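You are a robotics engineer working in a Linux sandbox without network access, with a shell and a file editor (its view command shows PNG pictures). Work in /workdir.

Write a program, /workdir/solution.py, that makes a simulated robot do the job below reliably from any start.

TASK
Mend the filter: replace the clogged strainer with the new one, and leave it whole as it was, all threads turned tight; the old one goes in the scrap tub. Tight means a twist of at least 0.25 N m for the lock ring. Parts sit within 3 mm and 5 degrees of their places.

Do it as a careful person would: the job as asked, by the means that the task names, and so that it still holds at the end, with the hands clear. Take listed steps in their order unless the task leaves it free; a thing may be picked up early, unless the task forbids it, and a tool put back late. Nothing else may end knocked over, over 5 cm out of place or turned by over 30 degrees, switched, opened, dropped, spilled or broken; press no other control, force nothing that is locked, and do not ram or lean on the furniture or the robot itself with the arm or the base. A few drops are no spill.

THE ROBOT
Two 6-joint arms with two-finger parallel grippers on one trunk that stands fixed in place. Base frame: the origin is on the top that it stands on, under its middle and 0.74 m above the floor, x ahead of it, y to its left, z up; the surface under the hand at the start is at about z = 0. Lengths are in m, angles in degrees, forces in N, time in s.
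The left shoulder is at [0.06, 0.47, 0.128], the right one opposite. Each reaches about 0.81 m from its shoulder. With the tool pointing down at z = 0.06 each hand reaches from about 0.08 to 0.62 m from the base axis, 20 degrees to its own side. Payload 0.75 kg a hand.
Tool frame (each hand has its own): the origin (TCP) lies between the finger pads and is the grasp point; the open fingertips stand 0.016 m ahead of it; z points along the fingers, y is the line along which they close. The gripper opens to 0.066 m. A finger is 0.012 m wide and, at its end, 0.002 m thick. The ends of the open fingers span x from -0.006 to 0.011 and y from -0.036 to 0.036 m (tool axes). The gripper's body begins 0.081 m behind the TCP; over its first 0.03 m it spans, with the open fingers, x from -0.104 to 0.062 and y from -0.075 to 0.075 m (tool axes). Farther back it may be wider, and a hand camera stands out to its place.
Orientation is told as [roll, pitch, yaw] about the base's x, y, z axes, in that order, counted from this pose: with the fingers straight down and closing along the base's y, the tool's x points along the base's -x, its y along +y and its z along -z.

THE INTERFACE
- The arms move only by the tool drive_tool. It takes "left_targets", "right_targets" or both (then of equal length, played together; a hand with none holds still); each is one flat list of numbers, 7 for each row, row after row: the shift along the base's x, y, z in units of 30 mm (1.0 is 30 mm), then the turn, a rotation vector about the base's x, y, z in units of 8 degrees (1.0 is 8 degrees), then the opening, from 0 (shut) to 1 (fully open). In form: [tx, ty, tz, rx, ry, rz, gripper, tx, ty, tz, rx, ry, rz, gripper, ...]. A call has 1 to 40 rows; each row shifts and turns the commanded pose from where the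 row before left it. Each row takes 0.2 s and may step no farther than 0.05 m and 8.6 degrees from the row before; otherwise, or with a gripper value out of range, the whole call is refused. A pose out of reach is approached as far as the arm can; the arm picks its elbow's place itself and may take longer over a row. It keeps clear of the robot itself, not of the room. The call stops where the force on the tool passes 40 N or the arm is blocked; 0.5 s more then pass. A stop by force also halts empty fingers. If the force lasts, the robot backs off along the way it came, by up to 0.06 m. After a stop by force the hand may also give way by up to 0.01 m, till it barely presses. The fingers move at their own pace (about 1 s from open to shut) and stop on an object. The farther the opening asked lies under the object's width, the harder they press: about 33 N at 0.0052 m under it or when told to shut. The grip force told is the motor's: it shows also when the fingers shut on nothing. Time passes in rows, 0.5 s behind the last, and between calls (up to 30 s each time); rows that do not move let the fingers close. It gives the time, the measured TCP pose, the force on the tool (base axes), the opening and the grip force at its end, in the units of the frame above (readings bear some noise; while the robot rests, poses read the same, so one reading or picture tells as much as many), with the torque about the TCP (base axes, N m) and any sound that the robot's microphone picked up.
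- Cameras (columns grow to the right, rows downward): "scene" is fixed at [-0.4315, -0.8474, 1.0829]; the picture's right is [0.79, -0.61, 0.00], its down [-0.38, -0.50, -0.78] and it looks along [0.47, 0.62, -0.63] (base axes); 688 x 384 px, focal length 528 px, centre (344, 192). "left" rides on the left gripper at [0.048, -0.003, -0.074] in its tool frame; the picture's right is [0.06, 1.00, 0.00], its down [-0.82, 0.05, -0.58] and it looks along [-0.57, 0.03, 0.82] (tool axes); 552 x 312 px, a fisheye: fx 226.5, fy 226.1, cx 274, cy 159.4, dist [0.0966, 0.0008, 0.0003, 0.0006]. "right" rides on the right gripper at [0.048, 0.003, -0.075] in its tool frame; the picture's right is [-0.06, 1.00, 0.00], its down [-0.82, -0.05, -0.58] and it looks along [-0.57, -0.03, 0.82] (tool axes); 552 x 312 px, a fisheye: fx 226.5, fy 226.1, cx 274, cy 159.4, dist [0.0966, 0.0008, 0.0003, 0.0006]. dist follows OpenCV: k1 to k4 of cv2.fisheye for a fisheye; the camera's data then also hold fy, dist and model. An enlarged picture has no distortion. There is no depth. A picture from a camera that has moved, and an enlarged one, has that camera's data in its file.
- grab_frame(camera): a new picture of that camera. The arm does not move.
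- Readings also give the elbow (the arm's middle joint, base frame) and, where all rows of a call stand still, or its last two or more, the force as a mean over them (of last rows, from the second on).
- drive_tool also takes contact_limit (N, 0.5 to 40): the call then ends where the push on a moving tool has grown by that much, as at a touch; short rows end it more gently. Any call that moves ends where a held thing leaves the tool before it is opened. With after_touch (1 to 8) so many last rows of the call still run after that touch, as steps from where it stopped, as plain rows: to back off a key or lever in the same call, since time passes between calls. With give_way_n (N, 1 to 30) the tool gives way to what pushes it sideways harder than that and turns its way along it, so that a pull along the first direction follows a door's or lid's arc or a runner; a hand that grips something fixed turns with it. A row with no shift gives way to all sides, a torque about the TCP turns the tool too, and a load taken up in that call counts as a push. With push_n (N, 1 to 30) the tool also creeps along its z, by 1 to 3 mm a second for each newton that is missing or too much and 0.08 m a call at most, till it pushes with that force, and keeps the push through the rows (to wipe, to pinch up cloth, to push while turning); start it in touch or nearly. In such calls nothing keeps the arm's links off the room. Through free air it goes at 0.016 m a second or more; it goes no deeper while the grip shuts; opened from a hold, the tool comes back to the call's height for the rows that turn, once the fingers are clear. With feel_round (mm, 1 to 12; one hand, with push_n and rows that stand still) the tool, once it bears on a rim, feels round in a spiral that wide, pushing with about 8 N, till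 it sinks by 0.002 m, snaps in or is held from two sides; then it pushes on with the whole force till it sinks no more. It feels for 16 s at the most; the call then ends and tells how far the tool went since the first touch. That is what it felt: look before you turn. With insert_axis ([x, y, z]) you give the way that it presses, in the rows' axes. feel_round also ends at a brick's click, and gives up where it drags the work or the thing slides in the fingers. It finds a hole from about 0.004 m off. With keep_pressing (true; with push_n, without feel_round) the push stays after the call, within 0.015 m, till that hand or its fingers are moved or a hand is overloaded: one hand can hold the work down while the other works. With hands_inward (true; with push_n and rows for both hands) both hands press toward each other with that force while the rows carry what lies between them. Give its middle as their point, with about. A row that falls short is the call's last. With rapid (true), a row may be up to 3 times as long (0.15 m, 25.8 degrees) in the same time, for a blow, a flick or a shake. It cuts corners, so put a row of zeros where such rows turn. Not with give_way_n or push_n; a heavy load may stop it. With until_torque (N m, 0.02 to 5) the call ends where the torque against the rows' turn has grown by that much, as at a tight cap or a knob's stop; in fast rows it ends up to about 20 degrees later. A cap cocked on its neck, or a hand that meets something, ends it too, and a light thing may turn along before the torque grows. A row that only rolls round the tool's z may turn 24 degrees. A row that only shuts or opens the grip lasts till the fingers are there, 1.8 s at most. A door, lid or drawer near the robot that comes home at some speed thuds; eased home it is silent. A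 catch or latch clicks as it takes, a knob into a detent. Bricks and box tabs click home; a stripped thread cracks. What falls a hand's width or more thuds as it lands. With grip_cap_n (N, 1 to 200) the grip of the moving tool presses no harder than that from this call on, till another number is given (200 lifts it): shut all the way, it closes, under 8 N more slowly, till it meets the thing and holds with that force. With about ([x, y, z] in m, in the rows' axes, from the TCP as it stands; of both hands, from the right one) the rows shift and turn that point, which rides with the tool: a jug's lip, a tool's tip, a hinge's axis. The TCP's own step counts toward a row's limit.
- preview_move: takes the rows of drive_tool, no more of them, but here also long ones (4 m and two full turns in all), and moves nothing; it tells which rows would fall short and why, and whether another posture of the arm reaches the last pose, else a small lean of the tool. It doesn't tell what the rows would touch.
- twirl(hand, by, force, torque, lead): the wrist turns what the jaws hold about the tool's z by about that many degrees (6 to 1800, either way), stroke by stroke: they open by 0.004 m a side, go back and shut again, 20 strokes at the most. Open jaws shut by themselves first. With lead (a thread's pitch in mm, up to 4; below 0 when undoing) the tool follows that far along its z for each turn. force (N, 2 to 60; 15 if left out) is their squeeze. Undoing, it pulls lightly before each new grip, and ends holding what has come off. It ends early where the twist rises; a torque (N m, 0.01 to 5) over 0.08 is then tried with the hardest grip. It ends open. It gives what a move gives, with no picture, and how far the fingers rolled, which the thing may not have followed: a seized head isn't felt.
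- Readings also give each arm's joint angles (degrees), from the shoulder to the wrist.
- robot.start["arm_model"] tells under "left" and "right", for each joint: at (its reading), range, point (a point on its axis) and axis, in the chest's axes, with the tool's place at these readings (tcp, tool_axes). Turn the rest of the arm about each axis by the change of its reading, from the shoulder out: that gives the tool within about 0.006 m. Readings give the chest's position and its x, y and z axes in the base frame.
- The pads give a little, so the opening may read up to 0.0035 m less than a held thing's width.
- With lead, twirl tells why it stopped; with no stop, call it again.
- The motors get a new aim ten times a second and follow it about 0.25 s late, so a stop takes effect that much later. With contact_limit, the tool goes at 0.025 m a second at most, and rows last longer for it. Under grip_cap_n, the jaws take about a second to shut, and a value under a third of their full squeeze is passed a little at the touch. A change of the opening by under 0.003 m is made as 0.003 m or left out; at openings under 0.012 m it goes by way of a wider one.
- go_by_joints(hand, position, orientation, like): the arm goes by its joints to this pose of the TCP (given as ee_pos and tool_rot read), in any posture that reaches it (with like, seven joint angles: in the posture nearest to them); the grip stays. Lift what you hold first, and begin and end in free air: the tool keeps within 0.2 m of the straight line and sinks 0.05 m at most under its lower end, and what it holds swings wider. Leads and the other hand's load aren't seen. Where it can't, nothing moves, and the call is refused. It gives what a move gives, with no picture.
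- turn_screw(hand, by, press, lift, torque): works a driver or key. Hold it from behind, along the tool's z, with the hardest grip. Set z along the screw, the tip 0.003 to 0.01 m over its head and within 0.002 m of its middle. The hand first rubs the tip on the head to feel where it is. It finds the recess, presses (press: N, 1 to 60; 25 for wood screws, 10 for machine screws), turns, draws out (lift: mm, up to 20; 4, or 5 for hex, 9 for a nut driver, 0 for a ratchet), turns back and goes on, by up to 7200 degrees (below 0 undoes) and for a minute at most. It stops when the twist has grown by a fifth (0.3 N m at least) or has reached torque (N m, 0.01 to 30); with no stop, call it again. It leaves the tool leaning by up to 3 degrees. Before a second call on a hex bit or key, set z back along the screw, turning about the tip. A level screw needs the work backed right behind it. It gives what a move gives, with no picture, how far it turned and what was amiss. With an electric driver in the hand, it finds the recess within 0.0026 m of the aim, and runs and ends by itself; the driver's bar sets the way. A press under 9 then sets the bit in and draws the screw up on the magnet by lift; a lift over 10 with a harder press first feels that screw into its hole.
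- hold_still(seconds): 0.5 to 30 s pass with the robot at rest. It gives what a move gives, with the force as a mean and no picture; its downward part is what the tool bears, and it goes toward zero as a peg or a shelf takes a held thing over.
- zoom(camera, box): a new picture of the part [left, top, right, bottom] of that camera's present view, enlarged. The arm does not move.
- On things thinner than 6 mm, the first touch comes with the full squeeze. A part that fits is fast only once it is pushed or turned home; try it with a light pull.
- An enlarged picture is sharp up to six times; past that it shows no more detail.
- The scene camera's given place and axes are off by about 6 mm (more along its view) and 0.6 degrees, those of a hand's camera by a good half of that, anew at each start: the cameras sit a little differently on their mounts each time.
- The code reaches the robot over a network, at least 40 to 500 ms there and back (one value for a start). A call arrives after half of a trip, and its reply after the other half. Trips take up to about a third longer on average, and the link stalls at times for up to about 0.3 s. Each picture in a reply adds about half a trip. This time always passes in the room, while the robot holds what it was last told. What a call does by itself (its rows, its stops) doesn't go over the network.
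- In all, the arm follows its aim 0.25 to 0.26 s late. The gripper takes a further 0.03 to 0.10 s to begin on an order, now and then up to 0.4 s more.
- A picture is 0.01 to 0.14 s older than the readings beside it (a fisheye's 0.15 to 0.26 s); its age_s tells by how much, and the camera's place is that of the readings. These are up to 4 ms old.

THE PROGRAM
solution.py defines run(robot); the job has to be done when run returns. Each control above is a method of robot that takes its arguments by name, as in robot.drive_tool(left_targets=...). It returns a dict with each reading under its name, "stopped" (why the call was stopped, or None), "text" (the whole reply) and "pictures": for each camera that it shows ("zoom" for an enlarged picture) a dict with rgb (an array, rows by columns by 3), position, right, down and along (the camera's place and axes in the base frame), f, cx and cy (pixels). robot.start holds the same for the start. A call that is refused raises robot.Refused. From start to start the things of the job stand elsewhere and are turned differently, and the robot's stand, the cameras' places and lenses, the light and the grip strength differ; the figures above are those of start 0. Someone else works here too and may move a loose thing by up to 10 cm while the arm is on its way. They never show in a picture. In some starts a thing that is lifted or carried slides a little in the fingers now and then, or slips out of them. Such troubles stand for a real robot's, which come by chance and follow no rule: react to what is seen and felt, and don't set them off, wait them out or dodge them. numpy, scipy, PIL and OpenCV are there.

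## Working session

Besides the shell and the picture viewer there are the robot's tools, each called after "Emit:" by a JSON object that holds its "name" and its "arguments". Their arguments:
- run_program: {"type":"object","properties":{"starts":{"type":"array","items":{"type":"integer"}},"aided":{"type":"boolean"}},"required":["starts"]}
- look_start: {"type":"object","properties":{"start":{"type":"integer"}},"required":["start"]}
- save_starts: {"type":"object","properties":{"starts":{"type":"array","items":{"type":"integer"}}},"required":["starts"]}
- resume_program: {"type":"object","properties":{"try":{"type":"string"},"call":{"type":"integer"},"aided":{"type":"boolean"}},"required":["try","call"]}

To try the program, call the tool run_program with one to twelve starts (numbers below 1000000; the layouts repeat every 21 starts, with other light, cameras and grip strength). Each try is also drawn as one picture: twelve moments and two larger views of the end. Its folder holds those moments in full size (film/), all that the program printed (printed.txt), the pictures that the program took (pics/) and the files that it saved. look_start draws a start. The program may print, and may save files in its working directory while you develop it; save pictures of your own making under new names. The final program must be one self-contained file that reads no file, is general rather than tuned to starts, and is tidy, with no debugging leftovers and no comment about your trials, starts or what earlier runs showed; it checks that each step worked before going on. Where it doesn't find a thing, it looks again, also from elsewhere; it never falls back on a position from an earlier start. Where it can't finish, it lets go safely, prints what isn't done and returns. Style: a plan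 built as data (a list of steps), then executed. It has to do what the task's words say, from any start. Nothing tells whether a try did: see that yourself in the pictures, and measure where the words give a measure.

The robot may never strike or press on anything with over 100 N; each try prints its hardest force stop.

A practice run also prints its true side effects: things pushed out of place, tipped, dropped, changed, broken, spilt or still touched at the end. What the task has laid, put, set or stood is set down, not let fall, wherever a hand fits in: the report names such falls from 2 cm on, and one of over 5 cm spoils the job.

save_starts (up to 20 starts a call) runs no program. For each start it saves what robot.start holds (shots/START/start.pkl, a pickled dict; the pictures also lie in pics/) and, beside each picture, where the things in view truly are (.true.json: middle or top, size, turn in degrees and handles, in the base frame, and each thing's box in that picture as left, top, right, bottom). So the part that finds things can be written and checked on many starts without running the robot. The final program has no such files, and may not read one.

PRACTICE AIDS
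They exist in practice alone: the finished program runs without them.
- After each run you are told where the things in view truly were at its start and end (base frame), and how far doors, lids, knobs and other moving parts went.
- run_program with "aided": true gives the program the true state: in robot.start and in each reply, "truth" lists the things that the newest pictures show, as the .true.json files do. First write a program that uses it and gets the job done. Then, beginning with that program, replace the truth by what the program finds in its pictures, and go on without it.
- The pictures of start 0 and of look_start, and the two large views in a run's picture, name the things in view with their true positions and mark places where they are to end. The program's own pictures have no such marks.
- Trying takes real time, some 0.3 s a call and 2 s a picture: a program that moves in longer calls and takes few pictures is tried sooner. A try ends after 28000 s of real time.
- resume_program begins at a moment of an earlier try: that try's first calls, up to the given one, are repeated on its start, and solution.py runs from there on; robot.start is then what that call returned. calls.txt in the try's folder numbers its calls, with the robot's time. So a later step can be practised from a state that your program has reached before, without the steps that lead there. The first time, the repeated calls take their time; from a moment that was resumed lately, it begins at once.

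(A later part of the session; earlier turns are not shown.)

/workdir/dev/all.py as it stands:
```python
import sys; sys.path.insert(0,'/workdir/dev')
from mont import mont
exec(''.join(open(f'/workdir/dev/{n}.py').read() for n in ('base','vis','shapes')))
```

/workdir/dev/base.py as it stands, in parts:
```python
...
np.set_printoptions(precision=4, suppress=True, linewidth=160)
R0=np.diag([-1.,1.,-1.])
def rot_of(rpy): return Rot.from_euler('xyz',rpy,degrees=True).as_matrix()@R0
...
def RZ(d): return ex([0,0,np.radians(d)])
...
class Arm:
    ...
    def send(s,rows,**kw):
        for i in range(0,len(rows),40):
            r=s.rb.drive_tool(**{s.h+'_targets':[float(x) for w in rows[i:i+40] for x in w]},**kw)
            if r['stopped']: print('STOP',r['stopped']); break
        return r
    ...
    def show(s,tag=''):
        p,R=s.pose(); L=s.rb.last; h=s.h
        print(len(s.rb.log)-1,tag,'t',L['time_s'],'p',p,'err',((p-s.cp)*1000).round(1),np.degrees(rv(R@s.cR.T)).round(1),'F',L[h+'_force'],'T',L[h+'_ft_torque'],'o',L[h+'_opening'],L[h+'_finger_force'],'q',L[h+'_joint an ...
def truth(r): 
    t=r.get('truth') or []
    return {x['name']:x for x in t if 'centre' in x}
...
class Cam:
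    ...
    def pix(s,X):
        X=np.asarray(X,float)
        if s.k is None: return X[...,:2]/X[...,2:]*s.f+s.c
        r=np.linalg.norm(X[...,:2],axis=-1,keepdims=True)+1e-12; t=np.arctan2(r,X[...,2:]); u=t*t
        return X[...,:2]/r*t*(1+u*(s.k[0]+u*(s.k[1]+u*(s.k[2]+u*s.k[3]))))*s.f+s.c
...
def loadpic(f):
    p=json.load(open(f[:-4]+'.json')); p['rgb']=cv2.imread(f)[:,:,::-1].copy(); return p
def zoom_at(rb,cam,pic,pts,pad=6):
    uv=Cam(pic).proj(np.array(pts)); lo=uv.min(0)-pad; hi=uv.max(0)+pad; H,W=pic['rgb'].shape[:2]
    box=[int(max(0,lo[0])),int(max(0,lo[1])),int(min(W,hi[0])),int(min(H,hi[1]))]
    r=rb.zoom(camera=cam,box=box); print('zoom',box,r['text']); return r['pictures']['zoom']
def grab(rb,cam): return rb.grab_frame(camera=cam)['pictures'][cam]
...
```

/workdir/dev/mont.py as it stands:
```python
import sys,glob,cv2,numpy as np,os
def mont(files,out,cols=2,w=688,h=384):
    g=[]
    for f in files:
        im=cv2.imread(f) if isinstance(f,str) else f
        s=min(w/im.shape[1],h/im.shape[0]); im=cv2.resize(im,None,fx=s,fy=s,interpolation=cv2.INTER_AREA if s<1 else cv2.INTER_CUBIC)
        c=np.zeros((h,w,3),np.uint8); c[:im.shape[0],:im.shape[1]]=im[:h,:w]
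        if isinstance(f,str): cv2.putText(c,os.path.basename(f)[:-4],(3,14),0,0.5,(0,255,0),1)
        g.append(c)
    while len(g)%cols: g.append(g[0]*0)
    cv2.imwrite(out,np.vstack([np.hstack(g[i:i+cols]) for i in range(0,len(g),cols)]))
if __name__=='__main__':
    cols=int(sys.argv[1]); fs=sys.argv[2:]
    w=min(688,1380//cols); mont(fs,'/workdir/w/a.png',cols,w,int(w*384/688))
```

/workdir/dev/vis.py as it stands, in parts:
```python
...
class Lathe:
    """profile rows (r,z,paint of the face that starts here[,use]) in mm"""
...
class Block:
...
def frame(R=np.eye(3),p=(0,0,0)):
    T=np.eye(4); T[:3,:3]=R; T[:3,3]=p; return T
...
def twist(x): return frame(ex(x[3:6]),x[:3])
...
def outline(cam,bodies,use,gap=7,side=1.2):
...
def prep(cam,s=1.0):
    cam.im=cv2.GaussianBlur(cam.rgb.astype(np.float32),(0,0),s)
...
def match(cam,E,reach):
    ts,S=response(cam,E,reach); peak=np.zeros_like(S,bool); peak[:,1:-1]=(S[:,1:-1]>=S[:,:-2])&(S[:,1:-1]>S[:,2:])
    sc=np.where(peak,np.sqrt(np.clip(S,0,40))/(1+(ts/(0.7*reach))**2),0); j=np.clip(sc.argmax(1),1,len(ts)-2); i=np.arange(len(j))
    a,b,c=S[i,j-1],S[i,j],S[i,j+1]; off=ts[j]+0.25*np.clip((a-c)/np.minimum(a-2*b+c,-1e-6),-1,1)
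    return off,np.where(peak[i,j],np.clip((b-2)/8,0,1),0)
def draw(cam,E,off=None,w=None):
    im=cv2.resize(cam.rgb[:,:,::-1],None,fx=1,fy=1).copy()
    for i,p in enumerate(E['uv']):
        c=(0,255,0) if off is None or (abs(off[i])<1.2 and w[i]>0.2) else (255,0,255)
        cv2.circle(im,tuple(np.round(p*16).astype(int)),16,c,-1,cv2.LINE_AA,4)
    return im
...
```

Emit:
{"name": "run_program", "arguments": {"starts": [4,11,15], "aided": true}}

```text
start 4: the program ran to its end; ended at 135 s after 86 calls; force stops 0; side effects: none; picture: runs/005_start4/film.png
truly, at the start (base frame, m): filter canister middle [0.222, 0.054, 0.058], turned -91.0 degrees; strainer middle [0.176, -0.25, 0.069], turned -149.0 degrees; filter lid middle [0.222, 0.054, 0.136], turned -91.0 degrees; lock ring middle [0.222, 0.054, 0.112], turned -91.0 degrees; red magnet middle [0.222, 0.054, 0.111], turned -91.0 degrees; scrap tub top [0.217, 0.269, 0.004], turned -105.0 degrees; leaflet middle [0.469, 0.374, 0.133], turned -97.0 degrees; scrap tub middle [0.217, 0.269, 0.025], turned -105.0 degrees; service board middle [0.238, -0.234, 0.027], turned -96.0 degrees; plug middle [0.642, -0.66, 0.134], turned -90.0 degrees
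truly, at the end (base frame, m): filter canister middle [0.222, 0.054, 0.058], turned -91.0 degrees; strainer middle [0.176, -0.25, 0.069], turned -149.0 degrees; filter lid middle [0.222, 0.054, 0.136], turned -91.0 degrees; lock ring middle [0.222, 0.054, 0.112], turned -91.0 degrees; red magnet middle [0.222, 0.054, 0.111], turned -91.0 degrees; scrap tub top [0.217, 0.269, 0.004], turned -105.0 degrees; service board middle [0.238, -0.234, 0.027], turned -96.0 degrees; scrap tub middle [0.217, 0.269, 0.025], turned -105.0 degrees; leaflet middle [0.469, 0.374, 0.133], turned -97.0 degrees
p [ 0.2393 -0.2351  0.1979] err [ 1.3 -1.1 -2.1] [ 0.   0.4 -0.2] F [1.7, 1.1, 0.9] T [0.06, 0.02, 0.05] o 0.0661 0.0 q [52.5, -11.5, 0.0, 108.5, 0.3, 83.3, -0.4]
62 R t 100.7 p [ 0.2377 -0.236   0.1978] err [-0.3 -2.  -2.2] [-0.7  0.2 -0.1] F [0.5, 0.1, -1.5] T [0.07, 0.0, 0.05] o 0.0661 0.1 q [53.0, -11.5, 0.0, 108.5, -0.3, 83.8, 45.0]
64 R t 104.3 p [ 0.2367 -0.2374  0.1981] err [-1.3 -3.4 -1.9] [-1.4  0.  -0.2] F [-1.3, -1.4, -1.1] T [0.05, 0.03, 0.06] o 0.0661 0.1 q [53.3, -11.5, 0.0, 108.4, -0.7, 84.2, 90.5]
66 R t 109.4 p [ 0.2373 -0.2336  0.1981] err [-0.7  0.4 -1.9] [-0.2  0.1 -0.3] F [1.2, 1.6, 1.1] T [-0.01, 0.05, -0.04] o 0.0661 0.0 q [53.2, -11.5, 0.0, 108.4, 0.0, 83.3, 0.4]
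68 R t 112.2 p [ 0.2015 -0.2817  0.2194] err [-0.4  0.2 -0.6] [ 0.1  0.2 -0.2] F [1.4, 2.5, 0.9] T [-0.03, 0.07, 0.01] o 0.0661 0.1 q [52.9, -33.5, 0.0, 123.3, 0.1, 75.3, 0.1]
70 R t 114.8 p [ 0.1779 -0.3145  0.2009] err [ 0.1 -0.7  0.9] [ 0.2 -0.1 -0.2] F [0.8, 1.2, 1.9] T [-0.02, 0.03, -0.02] o 0.0661 0.0 q [52.9, -49.5, 0.0, 136.9, -0.1, 67.5, 0.1]
72 R t 118.6 p [ 0.2379 -0.235   0.3264] err [-0.1 -1.  -3.6] [-0.3  0.1 -0.2] F [-1.5, -3.1, -3.2] T [0.0, -0.04, 0.01] o 0.0661 0.0 q [52.9, -9.3, 0.0, 81.3, -0.1, 108.2, 0.0]
74 R t 122.1 p [ 0.2386 -0.2345  0.1984] err [ 0.6 -0.5 -1.6] [-0.1 -0.1 -0.2] F [1.7, 1.6, 1.6] T [-0.06, 0.02, 0.02] o 0.0661 0.0 q [52.9, -11.6, 0.0, 108.4, -0.1, 83.3, 0.0]
76 Rrep t 124.5 p [ 0.2398 -0.2345  0.1974] err [ 1.8 -0.5 -2.6] [-0.1 -0.  -0.1] F [3.1, 3.2, 1.5] T [-0.03, -0.02, 0.07] o 0.0661 0.1 q [52.7, -11.4, 0.0, 108.4, -0.1, 83.1, -0.2]
78 Rrep t 126.6 p [ 0.2343 -0.2366  0.1967] err [-3.7 -2.6 -3.3] [-0.4  0.2 -0.2] F [-2.2, -1.7, -1.3] T [-0.07, 0.02, -0.03] o 0.0661 0.0 q [53.3, -12.2, 0.0, 109.3, -0.1, 83.3, 0.5]
80 Rrep t 128.7 p [ 0.236  -0.2317  0.197 ] err [-2.   2.3 -3. ] [-0.3  0.1 -0.2] F [1.6, 3.3, 1.1] T [-0.02, 0.04, -0.08] o 0.0661 0.0 q [53.6, -11.3, 0.0, 108.4, -0.1, 83.2, 0.8]
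82 Rrep t 130.7 p [ 0.2357 -0.2385  0.1969] err [-2.3 -4.5 -3.1] [-0.3  0.1 -0.1] F [-1.1, -2.3, -0.6] T [0.07, -0.05, 0.01] o 0.0661 0.0 q [52.9, -12.3, 0.0, 109.4, -0.1, 83.2, -0.1]
84 Rrep t 132.7 p [ 0.2376 -0.2358  0.201 ] err [-0.4 -1.8  1. ] [ 0.3 -0.3 -0.1] F [1.0, 1.4, 1.1] T [-0.04, 0.03, 0.06] o 0.0661 0.2 q [52.9, -12.3, 0.0, 108.6, -0.1, 83.3, 0.0]
86 Rrep t 134.8 p [ 0.2358 -0.2382  0.1956] err [-2.2 -4.2 -4.4] [-0.6  0.3 -0.1] F [-0.9, -2.0, -2.2] T [0.04, -0.02, 0.03] o 0.0661 0.1 q [52.9, -12.0, 0.0, 109.4, -0.1, 83.3, 0.0]

start 11: the program ran to its end; ended at 119 s after 86 calls; force stops 0; side effects: none; picture: runs/005_start11/film.png
truly, at the start (base frame, m): filter canister middle [0.185, 0.019, 0.058], turned -100.0 degrees; strainer middle [0.244, -0.223, 0.069], turned -159.0 degrees; filter lid middle [0.185, 0.019, 0.136], turned -100.0 degrees; lock ring middle [0.185, 0.019, 0.112], turned -100.0 degrees; red magnet middle [0.185, 0.019, 0.111], turned -100.0 degrees; scrap tub top [0.169, 0.239, 0.004], turned -98.0 degrees; leaflet middle [0.438, 0.342, 0.133], turned -106.0 degrees; scrap tub middle [0.169, 0.239, 0.025], turned -98.0 degrees; service board middle [0.212, -0.242, 0.027], turned -91.0 degrees
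truly, at the end (base frame, m): filter canister middle [0.185, 0.019, 0.058], turned -100.0 degrees; strainer middle [0.244, -0.223, 0.069], turned -159.0 degrees; filter lid middle [0.185, 0.019, 0.136], turned -100.0 degrees; lock ring middle [0.185, 0.019, 0.112], turned -100.0 degrees; red magnet middle [0.185, 0.019, 0.111], turned -100.0 degrees; scrap tub top [0.169, 0.239, 0.004], turned -98.0 degrees; service board middle [0.212, -0.242, 0.027], turned -91.0 degrees; leaflet middle [0.438, 0.342, 0.133], turned -106.0 degrees; scrap tub middle [0.169, 0.239, 0.025], turned -98.0 degrees
0 R t 86.4 p [ 0.2104 -0.2426  0.207 ] err [-1.6 -0.6  7. ] [0.2 1.4 0.8] F [2.0, 2.1, 1.3] T [-0.03, -0.02, 0.08] o 0.0658 0.1 q [55.6, -15.7, 0.0, 110.8, 1.3, 85.7, -1.7]
62 R t 89.6 p [ 0.2118 -0.2441  0.2068] err [-0.2 -2.1  6.8] [0.7 0.1 0.2] F [1.3, 2.3, 1.0] T [-0.04, 0.07, 0.05] o 0.0658 0.0 q [55.8, -16.5, 0.0, 111.5, 0.5, 84.6, 44.2]
64 R t 92.9 p [ 0.211  -0.244   0.2069] err [-1.  -2.   6.9] [ 0.  -0.7  0.2] F [1.8, 1.3, 0.1] T [-0.06, 0.01, 0.04] o 0.0658 0.0 q [56.6, -16.6, 0.0, 111.5, -0.5, 84.6, 90.1]
66 R t 97.5 p [ 0.2081 -0.2448  0.206 ] err [-3.9 -2.8  6. ] [ 0.3  1.4 -0. ] F [-2.0, -1.2, -1.4] T [-0.03, -0.01, -0.09] o 0.0658 0.0 q [55.7, -16.4, 0.0, 111.5, 1.3, 85.4, -0.7]
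68 R t 100.0 p [ 0.1782 -0.2936  0.2289] err [-0.5 -1.7  8.9] [0.4 1.1 0.6] F [1.2, 1.6, 1.7] T [-0.03, 0.02, -0.08] o 0.0658 0.1 q [54.6, -37.9, 0.0, 124.0, 1.7, 79.4, -2.3]
70 R t 102.2 p [ 0.1547 -0.3274  0.2099] err [-1.8 -2.2  9.9] [0.5 1.  0.6] F [-0.9, 1.9, 1.9] T [-0.07, 0.03, -0.02] o 0.0658 0.1 q [53.8, -54.6, 0.0, 136.8, 2.4, 72.9, -3.1]
72 R t 105.7 p [ 0.2117 -0.245   0.3359] err [-0.3 -3.   5.9] [ 0.3  1.5 -0.2] F [-1.3, -2.4, -2.8] T [0.02, 0.01, 0.05] o 0.0658 0.2 q [55.0, -12.9, 0.0, 83.0, 1.5, 110.5, -0.7]
74 R t 108.7 p [ 0.2126 -0.2445  0.2071] err [ 0.6 -2.5  7.1] [ 0.5  1.5 -0.7] F [1.6, 1.4, 2.0] T [-0.02, 0.07, -0.05] o 0.0658 0.1 q [54.8, -15.9, 0.0, 110.9, 1.5, 85.5, -1.0]
76 Rrep t 110.4 p [ 0.2135 -0.243   0.2063] err [ 1.5 -1.   6.3] [ 0.5  1.3 -0.1] F [2.4, 2.1, 1.7] T [0.05, 0.03, 0.06] o 0.0658 0.1 q [54.9, -15.6, 0.0, 110.8, 1.4, 85.2, -1.5]
78 Rrep t 112.0 p [ 0.2084 -0.2456  0.2043] err [-3.6 -3.6  4.3] [ 0.1  1.6 -0.1] F [-1.5, -1.7, -2.2] T [-0.04, 0.03, -0.03] o 0.0658 0.2 q [55.5, -16.3, 0.0, 111.8, 1.4, 85.4, -0.9]
80 Rrep t 113.7 p [ 0.211  -0.2415  0.2062] err [-1.   0.5  6.2] [ 0.5  1.3 -0. ] F [1.4, 2.9, 0.5] T [0.03, 0.0, -0.05] o 0.0658 0.1 q [55.5, -15.6, 0.0, 110.8, 1.4, 85.2, -0.9]
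82 Rrep t 115.8 p [ 0.2104 -0.248   0.2049] err [-1.6 -6.   4.9] [ 0.1  1.6 -0.1] F [-0.5, -1.8, -1.4] T [-0.07, 0.02, 0.03] o 0.0658 0.1 q [54.8, -16.4, 0.0, 111.8, 1.4, 85.5, -1.5]
84 Rrep t 117.5 p [ 0.2127 -0.2447  0.2115] err [ 0.7 -2.7 11.5] [ 0.9  1.1 -0.1] F [0.4, -0.1, 2.2] T [-0.04, 0.03, 0.02] o 0.0658 0.0 q [54.8, -16.4, 0.0, 110.5, 1.4, 85.8, -1.5]
86 Rrep t 119.1 p [ 0.2114 -0.2462  0.2036] err [-0.6 -4.2  3.6] [ 0.   1.7 -0.1] F [-0.3, -0.8, -1.9] T [0.03, 0.0, -0.01] o 0.0658 0.0 q [54.8, -15.9, 0.0, 111.6, 1.4, 85.3, -1.5]

start 15: the program ran to its end; ended at 125 s after 86 calls; force stops 0; side effects: none; picture: runs/005_start15/film.png
truly, at the start (base frame, m): filter canister middle [0.27, 0.091, 0.058], turned -91.0 degrees; strainer middle [0.122, -0.258, 0.019], turned 99.0 degrees; filter lid middle [0.27, 0.091, 0.136], turned -91.0 degrees; lock ring middle [0.27, 0.091, 0.112], turned -91.0 degrees; red magnet middle [0.27, 0.091, 0.111], turned -91.0 degrees; scrap tub top [0.274, 0.298, 0.004], turned -96.0 degrees; scrap tub middle [0.274, 0.298, 0.025], turned -96.0 degrees; leaflet middle [0.552, 0.379, 0.133], turned -106.0 degrees; service board middle [0.309, -0.222, 0.027], turned -84.0 degrees
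truly, at the end (base frame, m): filter canister middle [0.27, 0.091, 0.058], turned -91.0 degrees; strainer middle [0.122, -0.258, 0.019], turned 99.0 degrees; filter lid middle [0.27, 0.091, 0.136], turned -91.0 degrees; lock ring middle [0.27, 0.091, 0.112], turned -91.0 degrees; red magnet middle [0.27, 0.091, 0.111], turned -91.0 degrees; scrap tub top [0.274, 0.298, 0.004], turned -96.0 degrees; service board middle [0.309, -0.222, 0.027], turned -84.0 degrees; scrap tub middle [0.274, 0.298, 0.025], turned -96.0 degrees; leaflet middle [0.552, 0.379, 0.133], turned -106.0 degrees
q [44.4, -0.1, 0.0, 94.5, 0.7, 88.3, -90.2]
60 R t 90.2 p [ 0.3079 -0.2219  0.2028] err [-1.1  0.1  2.8] [0.5 1.6 0.7] F [2.6, 2.1, -0.6] T [0.05, -0.01, 0.01] o 0.0659 0.1 q [44.2, -0.9, 0.0, 96.0, 1.5, 85.8, -1.6]
62 R t 93.5 p [ 0.3094 -0.2224  0.2032] err [ 0.4 -0.4  3.2] [0.2 0.3 0.2] F [2.0, 1.5, 0.9] T [0.03, -0.02, 0.02] o 0.0659 0.0 q [44.6, -1.3, 0.0, 96.3, 0.4, 85.0, 44.4]
64 R t 96.8 p [ 0.3091 -0.2232  0.2039] err [ 0.1 -1.2  3.9] [-0.2 -0.6  0.1] F [2.5, 2.2, 0.4] T [0.02, 0.02, 0.06] o 0.0659 0.0 q [45.1, -1.7, 0.0, 96.6, -0.5, 84.7, 90.1]
66 R t 101.8 p [ 0.305  -0.2232  0.205 ] err [-4.  -1.2  5. ] [0.6 1.3 0. ] F [-1.5, -0.4, -0.8] T [-0.03, 0.0, -0.04] o 0.0659 0.1 q [44.4, -1.7, 0.0, 96.5, 1.4, 85.8, -0.7]
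68 R t 104.3 p [ 0.2642 -0.2649  0.2258] err [-2.3 -0.6  5.8] [0.8 1.4 0.3] F [1.1, 2.6, 1.9] T [-0.05, 0.03, -0.06] o 0.0659 0.1 q [43.8, -22.6, 0.0, 114.3, 1.9, 73.8, -1.5]
70 R t 106.7 p [ 0.2369 -0.2959  0.207 ] err [-1.2 -3.3  7. ] [0.9 1.  0.7] F [1.2, 1.8, 1.7] T [-0.04, 0.03, -0.04] o 0.0659 0.0 q [42.5, -37.4, 0.0, 130.1, 2.9, 62.5, -3.6]
72 R t 110.2 p [ 0.3107 -0.2246  0.3345] err [ 1.7 -2.6  4.5] [ 0.9  1.4 -0.1] F [-3.5, -3.2, -4.3] T [0.02, -0.07, 0.08] o 0.0659 0.0 q [43.5, 2.5, 0.0, 66.2, 1.7, 111.7, -0.8]
74 R t 113.4 p [ 0.3083 -0.2251  0.2014] err [-0.7 -3.1  1.4] [ 0.6  1.6 -0.2] F [2.1, 3.5, 0.3] T [0.01, 0.04, -0.04] o 0.0659 0.1 q [43.7, -1.3, 0.0, 96.7, 1.6, 85.3, -1.2]
76 Rrep t 115.5 p [ 0.309  -0.2247  0.2031] err [ 0.  -2.7  3.1] [0.7 1.6 0.2] F [3.2, 2.2, 1.4] T [0.02, 0.04, 0.1] o 0.0659 0.0 q [43.6, -1.2, 0.0, 96.3, 1.6, 85.6, -1.6]
78 Rrep t 117.7 p [ 0.3047 -0.2229  0.2053] err [-4.3 -0.9  5.3] [0.8 1.5 0.1] F [-2.2, -1.9, -2.9] T [0.04, -0.04, -0.06] o 0.0659 0.0 q [44.4, -1.8, 0.0, 96.5, 1.6, 85.8, -0.8]
80 Rrep t 119.4 p [ 0.308  -0.2191  0.2037] err [-1.   2.9  3.7] [0.7 1.6 0.1] F [2.3, 3.1, 1.3] T [-0.01, 0.01, -0.06] o 0.0659 0.1 q [44.5, -0.6, 0.0, 95.5, 1.6, 85.8, -0.7]
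82 Rrep t 121.1 p [ 0.3069 -0.2265  0.2044] err [-2.1 -4.5  4.4] [0.8 1.4 0.3] F [-2.3, -2.6, -1.5] T [0.04, -0.02, 0.04] o 0.0659 0.1 q [43.7, -1.9, 0.0, 96.8, 1.6, 85.6, -1.6]
84 Rrep t 122.9 p [ 0.3088 -0.2243  0.2081] err [-0.2 -2.3  8.1] [1.3 0.8 0.1] F [1.2, 0.2, 1.6] T [-0.02, 0.05, -0.01] o 0.0659 0.1 q [43.8, -1.9, 0.0, 96.1, 1.6, 85.6, -1.4]
86 Rrep t 124.6 p [ 0.3069 -0.2261  0.201 ] err [-2.1 -4.1  1. ] [0.5 1.8 0.1] F [-0.9, -1.7, -2.6] T [0.03, -0.04, -0.01] o 0.0659 0.1 q [43.8, -1.5, 0.0, 97.0, 1.6, 85.4, -1.4]
```

```bash
cd /workdir; python3 - <<'EOF'
s=open('dev/base.py').read()
s=s.replace("R0=np.diag","def say(*a):\n    with open('out.txt','a') as f: print(*a,file=f)\nR0=np.diag",1)
s=s.replace("print(len(s.rb.log)-1,tag","say(len(s.rb.log)-1,tag").replace("print('zoom',box,r['text']); ","").replace("print('STOP'","say('STOP'")
open('dev/base.py','w').write(s)
EOF
cat > dev/shapes.py <<'EOF'
G=dict(fb=36,fz=4,cz=10,cr=28.5,sz=101,rr=29.6,r0=102,r1=123,ri=22.4,lr=21.7,l1=155,kr=21.5,k1=168.5,kt=18,k2=172,k0=155,
 bw=100,bz=9,bb=1.2,ax=65,ay=65,ar=20,ah=54,ac=15,ai=12,ad=3,bx=65,by=-65,br=17,bc=12,bi=9,sx=-55,sy=55,sr=13,sh=21,
 Sr=18.5,Sm=18,S0=13,S1=104,Si=15.5,Sc=1,
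 xa=6,xc=-6,tz=16,ti=0,tt=2.5,xf=12,xd=-12,fi=0,fw=18,xe=12)
def finger(g,sg):
    z=-25
    v=[(g['xa'],g['ti']+g['tt'],g['tz']),(g['xa'],g['ti'],g['tz']),(g['xc'],g['ti'],g['tz']),(g['xd'],g['fi'],z),(g['xe'],g['fw'],z),(g['xf'],g['fi'],z),(g['xc'],g['ti']+g['tt'],g['tz']),(g['xd'],g['fw'],z)]
    return Block([(x,sg*y,z) for x,y,z in v],[(0,1),(1,2),(2,3),(0,4)],'finger')
def shapes(g):
    w,b,z=g['bw'],g['bb'],g['bz']; Q=[(1,1),(-1,1),(-1,-1),(1,-1)]
    sock=lambda r,c,i: Lathe([(r,z,'slate'),(r,g['ah'],'slate'),(c,g['ah'],'slate'),(i,g['ah']-g['ad'],'hole'),(i,z,'hole'),(0,z,'')])
    return dict(
    can=Lathe([(g['fb'],0,'black'),(g['fb'],g['fz'],'black'),(g['cr'],g['cz'],'black'),(g['cr'],g['sz'],'black'),(25,g['sz'],'black'),(25,116,'black'),(20,116,'hole'),(20,12,'hole'),(0,12,'')]),
    ring=Lathe([(26,g['r0'],'blue'),(g['rr'],g['r0'],'blue'),(g['rr'],g['r1'],'blue'),(g['ri'],g['r1'],'blue'),(g['ri'],119,'')]),
    lid=Lathe([(25,116,'grey'),(25,119,'grey'),(g['lr'],119,'grey'),(g['lr'],g['l1']-1,'grey'),(g['lr']-1,g['l1'],'grey'),(8,g['l1'],'')]),
    magnet=Lathe([(0,50,'grey'),(6,50,'grey'),(6,g['k0'],'red'),(g['kr'],g['k0'],'red'),(g['kr'],g['k1'],'red'),(g['kt'],g['k2'],'red'),(0,g['k2'],'')]),
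    plate=Block([(x*w,y*w,h) for h in (b,z-b) for x,y in Q]+[(x*(w-b),y*(w-b),z) for x,y in Q],[(i,(i+1)%4) for i in range(4)]+[(4+i,4+(i+1)%4) for i in range(4)],'slate'),
    sockA=sock(g['ar'],g['ac'],g['ai']),sockB=sock(g['br'],g['bc'],g['bi']),
    stub=Lathe([(g['sr'],z,'slate'),(g['sr'],g['sh'],'slate'),(0,g['sh'],'')]),
    strainer=Lathe([(g['Si'],0,'white'),(g['Sr'],0,'white'),(g['Sr'],g['S0'],'mesh'),(g['Sm'],g['S0']+.1,'mesh'),(g['Sm'],g['S1']-.1,'mesh'),(g['Sr'],g['S1'],'white'),(g['Sr'],120-g['Sc'],'white'),(g['Sr']-g['Sc'],120,'white'),(g['Si'],120,'bore'),(g['Si'],0,'')]),
    f1=finger(g,1),f2=finger(g,-1))
def board(S,g,T):
    return [(S['plate'],T)]+[(S[n],T@frame(p=[g[k+'x']/1000,g[k+'y']/1000,0])) for n,k in (('sockA','a'),('sockB','b'),('stub','s'))]
def toolpose(r,h): return frame(rot_of(r[h+'_tool_rot']),r[h+'_ee_pos'])
def shots(run):
    import glob
    log=pickle.load(open(run+'/log.pkl','rb')); files=sorted(glob.glob(run+'/pics/*.png'))[3:]; out=[]; last=dict(log[0][2]); k=0
    for i,(n,kw,d) in enumerate(log[1:],1):
        last={**last,**d}
        if n in('zoom','grab_frame'): out.append(dict(file=files[k],h=kw['camera'],r=last,call=i)); k+=1
    return log,out
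def shapefit(items,g,keys,rounds=4,reaches=(4,3,2)):
    """items: dict(cam,scene(S,g,x),x,sig,use)"""
    for rd in range(rounds):
        S=shapes(g); alt=[({**g,k:g[k]+.01}) for k in keys]; alt=[(a,shapes(a)) for a in alt]; H=np.eye(len(keys))*0.3; b=np.zeros(len(keys)); qs=[]
        for it in items:
            cam=it['cam']; x,q,E,r,w=fit(cam,lambda x:it['scene'](S,g,x),it['x'],it['sig'],it['use'],reaches=reaches,x0=np.zeros(len(it['x']))); it['x']=x; it['q']=q; it['E']=E; qs.append(q)
            if r is None: continue
            r,w=match(cam,E,reaches[0])
            def along(B):
                a=np.zeros(len(r))
                for i in set(E['b']): m=E['b']==i; a[m]=(cam.pix(app(B[i][1],B[i][0].at(E['I'][m])))*E['n'][m]).sum(1)
                return a
            a=along(it['scene'](S,g,x)); Jp=np.array([(along(it['scene'](S,g,x+1e-5*e))-a)/1e-5 for e in np.eye(len(x))]).T
            Js=np.array([(along(it['scene'](S2,g2,x))-a)/.01 for g2,S2 in alt]).T; ww=w/(1+(r/(0.5*reaches[0]))**2)**2/4; Pi=np.diag(1/np.array(it['sig'])**2)
            A=(Jp*ww[:,None]).T@Jp+Pi; C=(Js*ww[:,None]).T@Jp; Ai=np.linalg.inv(A)
            H+=(Js*ww[:,None]).T@Js-C@Ai@C.T; b+=Js.T@(ww*r)-C@Ai@(Jp.T@(ww*r)-Pi@x)
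        d=np.linalg.solve(H,b)
        for k,v in zip(keys,d): g[k]=round(float(g[k]+v),2)
    print('q',np.round([np.min(qs),np.median(qs)],2),{k:g[k] for k in keys}); return g
EOF
cat > w/t.py <<'EOF'
exec(open('dev/all.py').read())
g=dict(G); S=shapes(g); items=[]; ims=[]
log,sh=shots('runs/005_start15'); T=truth(log[0][2]); b=T['service board']
for s in [s for s in sh if s['h']=='right'][:15]:
    cam=Cam(loadpic(s['file'])); prep(cam); C=frame(cam.R,cam.o); W=frame(RZ(b['yaw']+90),[*b['centre'][:2],0])
    sc=lambda S,g,x,C=C: board(S,g,inv(C)@W@twist(x))
    x,q,E,r,w=fit(cam,lambda x:sc(S,g,x),np.zeros(6),[.02]*3+[.06]*3,[0],search=70,reaches=(20,14,10,7,5,3,2))
    items.append(dict(cam=cam,scene=sc,x=x,sig=[.02]*3+[.06]*3,use=[0,1,2,3])); print(x[:3]*1000,np.degrees(x[3:]),q)
    ims.append(draw(cam,outline(cam,sc(S,g,x),[0,1,2,3])))
mont([ims[i] for i in (0,1,4,6,11,12)],'w/a.png',3,460,460)
EOF
python3 w/t.py
```

```text
[-5.6089 -5.1462  2.8143] [ 0.4058  1.2448 -3.3854] 0.8034188034188035
[-3.6285 -4.2255  1.016 ] [-0.2319  1.6414 -3.5278] 0.8507462686567164
[-3.9016 -6.5181  1.054 ] [ 0.478   2.7394 -2.591 ] 0.6455696202531646
[ 0.1906 -1.8897 -2.0388] [-0.2638  1.6933 -3.5555] 0.8769230769230769
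[-3.6971 -1.0931  2.4575] [ 0.1609  1.421  -3.6779] 0.9224137931034483
[-4.2658 -3.2398  1.7215] [-0.2669  1.3406 -3.7366] 0.9126984126984127
[-5.769  -5.2855  2.1997] [-1.0361  0.8487 -3.3914] 0.8296296296296296
[-4.1438 -2.784   1.9356] [ 0.3024  1.613  -3.6074] 0.959349593495935
[ 0.437  -3.841   3.5115] [-0.7006  1.4199 -3.5131] 0.7903225806451613
[ 0.1639 -6.2082  4.5126] [ 0.1116  0.6118 -3.0551] 0.624
[-4.114  -3.101   1.6814] [ 0.296   1.6271 -3.5677] 0.9435483870967742
[-5.4009 -3.5047 -1.9816] [-0.0669  1.4648 -3.348 ] 0.8558558558558559
[-3.5806 -3.2666 -5.0582] [ 0.2397  2.3768 -3.1624] 0.8171428571428572
[-6.5508 -3.255   7.5256] [-1.0552  1.2586 -3.3018] 0.8811881188118812
[-3.8097 -2.7182  2.15  ] [ 0.0961  1.6823 -3.6148] 0.8861788617886179
```

View /workdir/w/a.png

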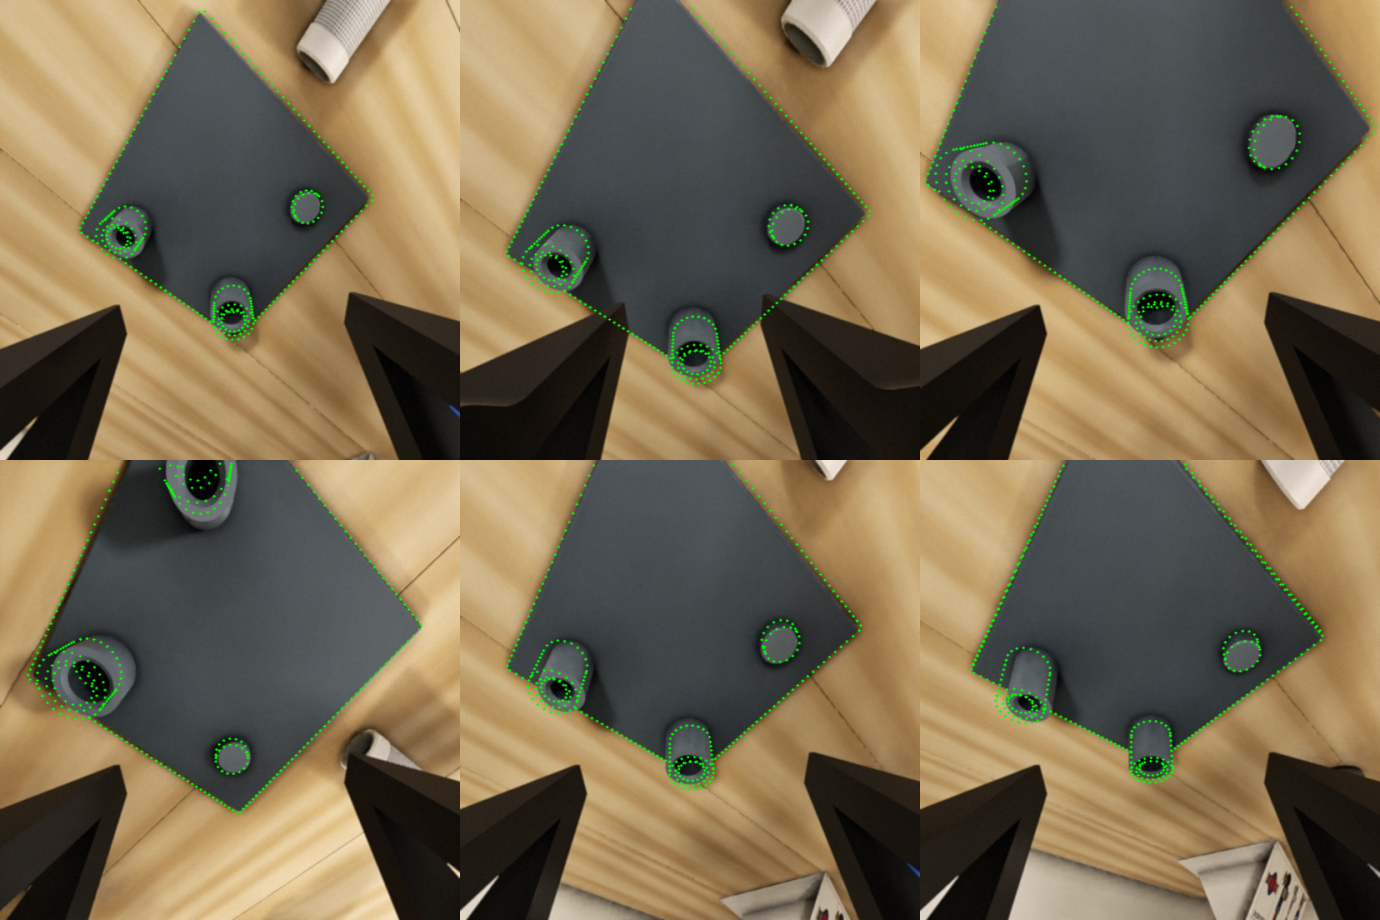

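```bash
cd /workdir; python3 - <<'EOF'
s=open('dev/shapes.py').read()
i=s.index('def shapefit')
s=s[:i]+'''def shapefit(items,g,keys,rounds=4,reach=3):
    """items: dict(views=[(cam,scene(S,g,x),use)],x,sig)"""
    for rd in range(rounds):
        S=shapes(g); alt=[({**g,k:g[k]+.01}) for k in keys]; alt=[(a,shapes(a)) for a in alt]; H=np.eye(len(keys))*0.3; b=np.zeros(len(keys)); qs=[]; back=[]
        for it in items:
            x=it['x']; Pi=np.diag(1/np.array(it['sig'])**2); A=Pi.copy(); C=0; gp=-Pi@x
            for cam,scene,use in it['views']:
                E=outline(cam,scene(S,g,x),use); r,w=match(cam,E,reach); qs.append(np.mean((abs(r)<1.2)&(w>.2)))
                def along(B):
                    a=np.zeros(len(r))
                    for i in set(E['b']): m=E['b']==i; a[m]=(cam.pix(app(B[i][1],B[i][0].at(E['I'][m])))*E['n'][m]).sum(1)
                    return a
                a=along(scene(S,g,x)); Jp=np.array([(along(scene(S,g,x+1e-5*e))-a)/1e-5 for e in np.eye(len(x))]).T
                Js=np.array([(along(scene(S2,g2,x))-a)/.01 for g2,S2 in alt]).T; ww=w/(1+(r/(0.5*reach))**2)**2/4
                A+=(Jp*ww[:,None]).T@Jp; C=C+(Js*ww[:,None]).T@Jp; gp+=Jp.T@(ww*r); H+=(Js*ww[:,None]).T@Js; b+=Js.T@(ww*r)
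            Ai=np.linalg.inv(A); H-=C@Ai@C.T; b-=C@Ai@gp; back.append((Ai,C,gp))
        d=np.linalg.solve(H,b)
        for it,(Ai,C,gp) in zip(items,back): it['x']=it['x']+Ai@(gp-C.T@d)
        for k,v in zip(keys,d): g[k]=round(float(g[k]+v),2)
    print('q',np.round([np.min(qs),np.median(qs)],2),{k:g[k] for k in keys}); return g
def fingers(S,T,o): return [(S['f1'],T@frame(p=[0,o/2,0])),(S['f2'],T@frame(p=[0,-o/2,0]))]
def show(items,g,pick,cols=3,w=460):
    S=shapes(g); V=[(v,it['x']) for it in items for v in it['views']]; ims=[]
    for i in pick:
        (cam,sc,use),x=V[i]; E=outline(cam,sc(S,g,x),use); ims.append(draw(cam,E,*match(cam,E,3)))
    mont(ims,'/workdir/w/a.png',cols,w,w)
def saveg(g): json.dump(g,open('/workdir/dev/g.json','w'))
import os
if os.path.exists('/workdir/dev/g.json'): G.update(json.load(open('/workdir/dev/g.json')))
'''
open('dev/shapes.py','w').write(s)
EOF
cat > w/t.py <<'EOF'
exec(open('dev/all.py').read())
g=dict(G); g.update(xa=5,xc=-5,xd=-10,xe=12,fw=30); S=shapes(g); items=[]
for st in (4,11,15):
  log,sh=shots(f'runs/005_start{st}')
  for h,idx in (('left',(0,2,3)),('right',(0,1,2))):
    V=[]
    for s in [[s for s in sh if s['h']==h][i] for i in idx]:
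        cam=Cam(loadpic(s['file'])); prep(cam); M=inv(frame(cam.R,cam.o))@toolpose(s['r'],h); o=s['r'][h+'_opening']
        V.append((cam,lambda S,g,x,M=M,o=o: fingers(S,twist(x)@M,o),[0,1]))
    sig=[.003]*3+[.005]*3
    x,q,E,r,w=fit(V[0][0],lambda x:V[0][1](S,g,x),np.zeros(6),sig,[0,1],search=30,reaches=(20,14,10,7))
    items.append(dict(views=V,x=x,sig=sig))
keys=['xa','xc','tz','ti','tt','xd','fw']
for re in (25,15,8,4,2): shapefit(items,g,keys,4,re)
for it in items: print(it['x'][:3]*1000,np.degrees(it['x'][3:]))
show(items,g,[0,1,2,9,10,17]); saveg(g)
EOF
python3 w/t.py
```

```text
q [0.19 0.57] {'xa': -1.28, 'xc': -11.88, 'tz': 34.98, 'ti': 1.25, 'tt': 0.82, 'xd': -16.64, 'fw': 24.73}
q [0.26 0.58] {'xa': 0.18, 'xc': -10.34, 'tz': 29.56, 'ti': 1.07, 'tt': 0.93, 'xd': -14.89, 'fw': 23.37}
q [0.24 0.62] {'xa': 2.7, 'xc': -7.55, 'tz': 20.68, 'ti': 0.68, 'tt': 1.18, 'xd': -12.13, 'fw': 21.39}
q [0.16 0.64] {'xa': 3.71, 'xc': -6.28, 'tz': 16.97, 'ti': 0.44, 'tt': 1.44, 'xd': -11.28, 'fw': 20.49}
q [0.15 0.63] {'xa': 4.1, 'xc': -5.64, 'tz': 16.07, 'ti': 0.29, 'tt': 1.66, 'xd': -11.32, 'fw': 20.71}
[ 0.8101 -6.3472 -7.2412] [-0.0823  0.2511  0.0152]
[-3.0488 -1.2571 -0.3836] [-0.014  -0.1686  0.1952]
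[ 1.3808 -4.7591 -3.034 ] [ 0.0318 -0.2037 -0.2948]
[-2.4188 -3.5158 -3.6236] [ 0.1754  0.0717 -0.0218]
[-1.837   0.9786  5.4058] [-0.0401 -0.0039 -0.0639]
[ 1.4458 -1.661   1.0415] [0.1092 0.1525 0.1474]
```

View /workdir/w/a.png

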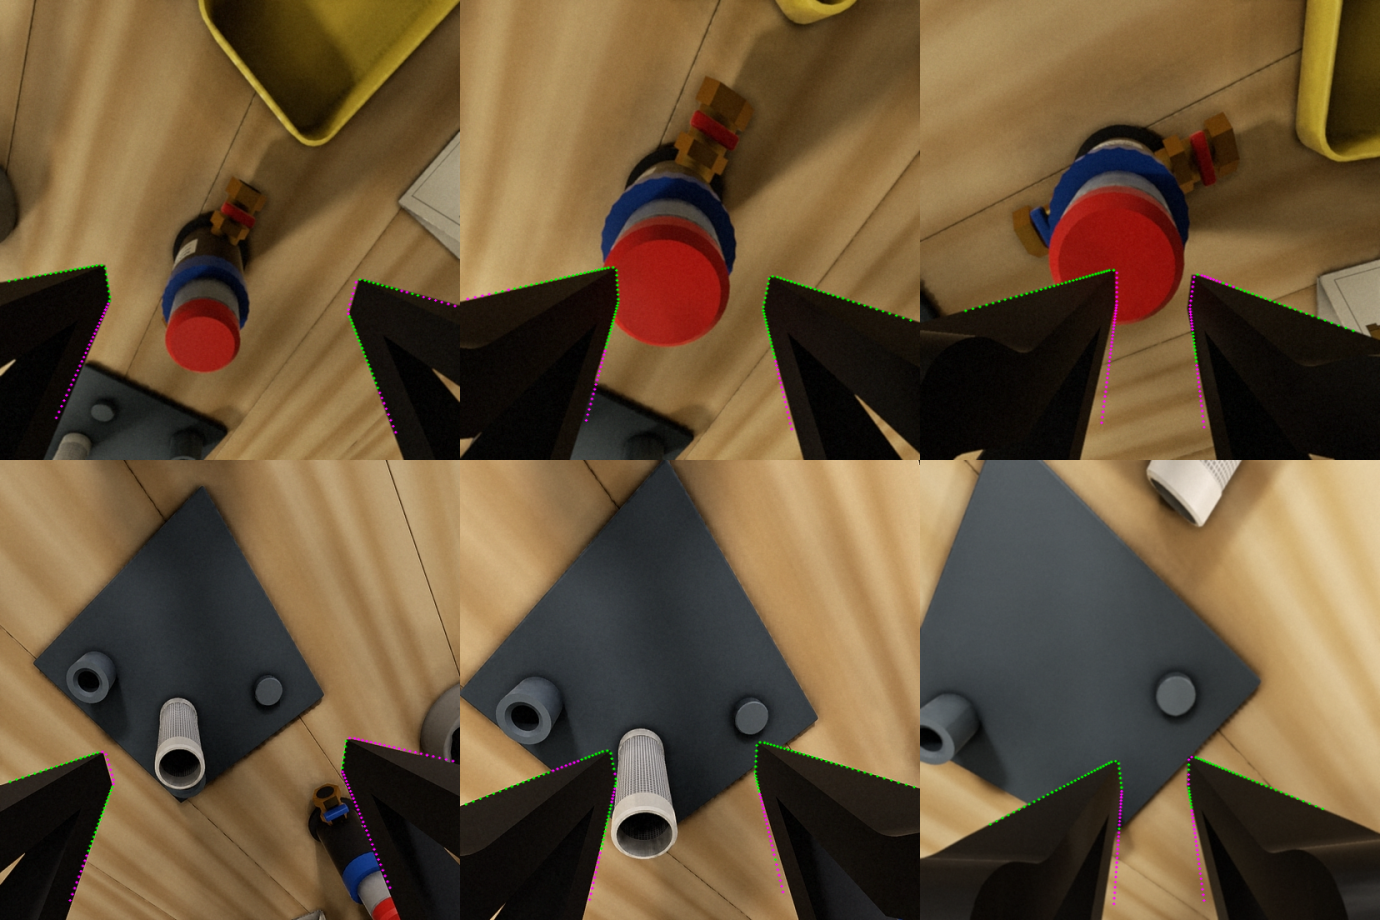

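```bash
cd /workdir; python3 - <<'EOF'
s=open('dev/shapes.py').read()
s=s.replace("fw=18,xe=12)","fw=18,xe=12,as_x=0,as_z=0)").replace("Block([(x,sg*y,z) for x,y,z in v]","Block([(x+sg*g['as_x'],sg*y,z+sg*g['as_z']) for x,y,z in v]")
open('dev/shapes.py','w').write(s)
EOF
cat > w/t.py <<'EOF'
exec(open('dev/all.py').read())
g=dict(G); S=shapes(g); items=[]; sig=[.0025]*3+[.005]*3
def view(p,r,h):
    cam=Cam(p); prep(cam); M=inv(frame(cam.R,cam.o))@toolpose(r,h); o=r[h+'_opening']
    return (cam,lambda S,g,x,M=M,o=o: fingers(S,twist(x)@M,o),[0,1])
def add(V):
    x,q,E,r,w=fit(V[0][0],lambda x:V[0][1](S,g,x),np.zeros(6),sig,[0,1],search=30,reaches=(14,10,7,4))
    items.append(dict(views=V,x=x,sig=sig))
for st in (4,11,15):
  log,sh=shots(f'runs/005_start{st}')
  for h,idx in (('left',(0,2,3)),('right',(0,1,2))):
    add([view(loadpic(s['file']),s['r'],h) for s in [[s for s in sh if s['h']==h][i] for i in idx]])
for st in range(20):
    d=pickle.load(open(f'shots/{st}/start.pkl','rb'))
    for h in ('left','right'): add([view(d['pictures'][h],d,h)])
keys=['xa','xc','tz','ti','tt','xd','fw','fi','xe','as_x','as_z']
for re in (15,8,4,3,2): shapefit(items,g,keys,4,re)
X=np.array([it['x'] for it in items]); print(X[:6,:3]*1000,np.degrees(X[:6,3:])); print(X[::2,:3].mean(0)*1000,X[1::2,:3].mean(0)*1000,X[:,:3].std(0)*1000, np.abs(X[:,:3]).max(0))
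show(items,g,[0,2,9,17],4,345); saveg(g)
EOF
python3 w/t.py
```

```text
q [0.16 0.93] {'xa': 7.2, 'xc': -2.57, 'tz': 17.11, 'ti': -0.0, 'tt': 1.85, 'xd': -17.89, 'fw': 20.8, 'fi': 4.13, 'xe': 15.17, 'as_x': -0.06, 'as_z': 0.28}
q [0.17 0.95] {'xa': 7.39, 'xc': -2.43, 'tz': 16.87, 'ti': -0.01, 'tt': 1.79, 'xd': -17.76, 'fw': 20.5, 'fi': 4.2, 'xe': 15.52, 'as_x': -0.03, 'as_z': 0.18}
q [0.15 0.96] {'xa': 7.49, 'xc': -2.34, 'tz': 16.67, 'ti': -0.02, 'tt': 1.83, 'xd': -17.48, 'fw': 20.5, 'fi': 4.15, 'xe': 15.59, 'as_x': -0.02, 'as_z': 0.14}
q [0.2  0.96] {'xa': 7.57, 'xc': -2.26, 'tz': 16.66, 'ti': -0.03, 'tt': 1.85, 'xd': -17.32, 'fw': 20.45, 'fi': 4.12, 'xe': 15.7, 'as_x': -0.04, 'as_z': 0.15}
q [0.22 0.96] {'xa': 7.57, 'xc': -2.21, 'tz': 16.67, 'ti': -0.03, 'tt': 1.89, 'xd': -17.13, 'fw': 20.48, 'fi': 4.04, 'xe': 15.69, 'as_x': -0.07, 'as_z': 0.2}
[[-0.266   1.5504 -6.2859]
 [-2.8798  2.1103 -0.2678]
 [ 1.2479 -1.2256 -2.2315]
 [-2.2907  0.0028 -3.8204]
 [-2.0773  4.1438  5.8211]
 [ 1.2643  1.5352  1.6949]] [[ 0.0476 -0.0544  0.0437]
 [-0.1002 -0.1602  0.2367]
 [ 0.1184 -0.2559 -0.2193]
 [ 0.1374  0.0667 -0.105 ]
 [-0.1584  0.062  -0.0567]
 [ 0.0275  0.3005  0.0657]]
[-0.3693  0.0232 -0.0869] [-0.2908 -0.0285  0.0866] [2.4012 2.0163 3.856 ] [0.0066 0.0043 0.0091]
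```

View /workdir/w/a.png

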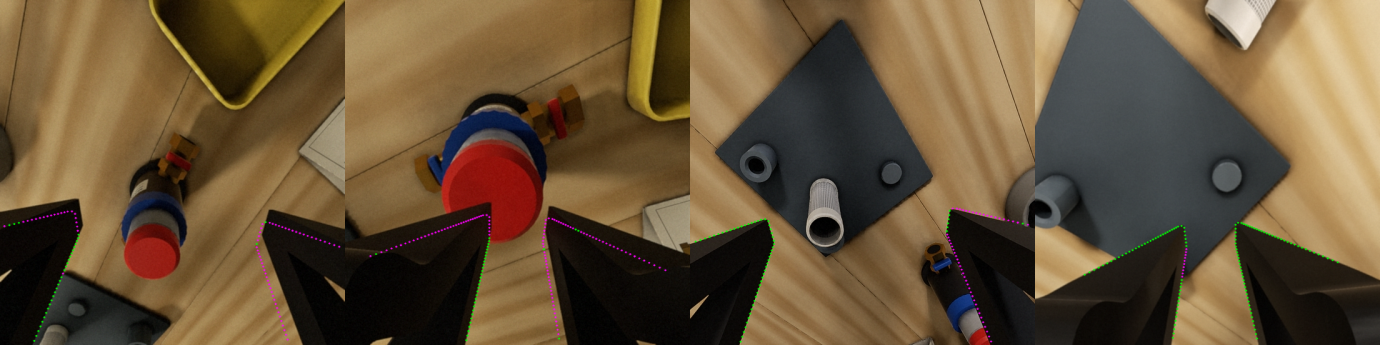

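```bash
cd /workdir; python3 - <<'EOF'
s=open('w/t.py').read()
s=s.replace("""    x,q,E,r,w=fit(V[0][0],lambda x:V[0][1](S,g,x),np.zeros(6),sig,[0,1],search=30,reaches=(14,10,7,4))
""","""    x,q,E,r,w=max((fit(V[0][0],lambda x:V[0][1](S,g,x),[0,0,z,0,0,0],sig,[0,1],search=40,reaches=(14,10,7,4,3,2),x0=np.zeros(6)) for z in (-.007,0,.007)),key=lambda a:a[1])
""").replace("sig=[.0025]*3+[.005]*3","sig=[.0023,.0023,.004]+[.005]*3").replace("(15,8,4,3,2)","(8,4,3,2)")
s+="""
S=shapes(g)
for it in items[:6]:
    for v in it['views']:
        x,q,E,r,w=fit(v[0],lambda x:v[1](S,g,x),it['x'],sig,[0,1],reaches=(8,4,3,2),x0=np.zeros(6)); print(round(q,2),((x-it['x'])[:3]*1000).round(2),end=' | ')
    print()
"""
open('w/t.py','w').write(s)
EOF
python3 w/t.py
```

```text
q [0.29 0.96] {'xa': 7.75, 'xc': -2.13, 'tz': 16.66, 'ti': -0.01, 'tt': 1.76, 'xd': -17.25, 'fw': 20.75, 'fi': 4.16, 'xe': 15.77, 'as_x': 0.12, 'as_z': -0.27}
q [0.3  0.96] {'xa': 7.75, 'xc': -2.13, 'tz': 16.64, 'ti': -0.03, 'tt': 1.78, 'xd': -17.18, 'fw': 20.64, 'fi': 4.13, 'xe': 15.8, 'as_x': 0.05, 'as_z': -0.12}
q [0.27 0.96] {'xa': 7.76, 'xc': -2.1, 'tz': 16.6, 'ti': -0.05, 'tt': 1.78, 'xd': -17.03, 'fw': 20.56, 'fi': 4.06, 'xe': 15.81, 'as_x': 0.01, 'as_z': -0.04}
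q [0.18 0.96] {'xa': 7.78, 'xc': -2.05, 'tz': 16.55, 'ti': -0.07, 'tt': 1.8, 'xd': -16.95, 'fw': 20.38, 'fi': 4.02, 'xe': 15.85, 'as_x': 0.04, 'as_z': -0.1}
[[ 1.1747 -2.4308 -7.011 ]
 [-2.8872  2.2191 -0.299 ]
 [ 1.1978 -0.9487 -2.4397]
 [-2.286   0.1776 -4.056 ]
 [-2.0053  4.2191  5.9426]
 [ 1.3005  1.6582  1.5715]] [[ 0.0326  0.0436 -0.0783]
 [-0.1162 -0.1831  0.1963]
 [ 0.1596 -0.2466 -0.197 ]
 [ 0.1342  0.0581 -0.1288]
 [-0.1664 -0.0067 -0.091 ]
 [ 0.0166  0.2719  0.0412]]
[-0.314  -0.1928 -0.1643] [-0.2977  0.1902  0.162 ] [2.1175 1.8777 4.0692] [0.004  0.0042 0.0094]
1.0 [ 0.42 -0.17  0.15] | 0.99 [ 0.15 -0.09  0.  ] | 1.0 [-0.51 -0.24 -0.2 ] | 
1.0 [-0.45  0.15 -0.01] | 0.92 [-0.29  0.15 -0.01] | 0.85 [-0.13 -0.07 -0.15] | 
1.0 [-0.54 -0.46  0.52] | 0.97 [-0.11 -0.47  0.49] | 0.94 [-0.32 -0.14  0.86] | 
0.94 [-0.08  0.11  0.65] | 0.92 [ 0.33 -0.19  0.51] | 0.95 [ 0.15 -0.25  0.83] | 
0.99 [ 0.22  0.13 -0.04] | 0.99 [ 0.38 -0.12  0.37] | 0.99 [-0.03  0.4  -1.58] | 
1.0 [ 0.35 -0.02 -0.1 ] | 0.96 [ 0.19 -0.01  0.26] | 0.92 [ 0.22  0.25 -1.39] | 
```

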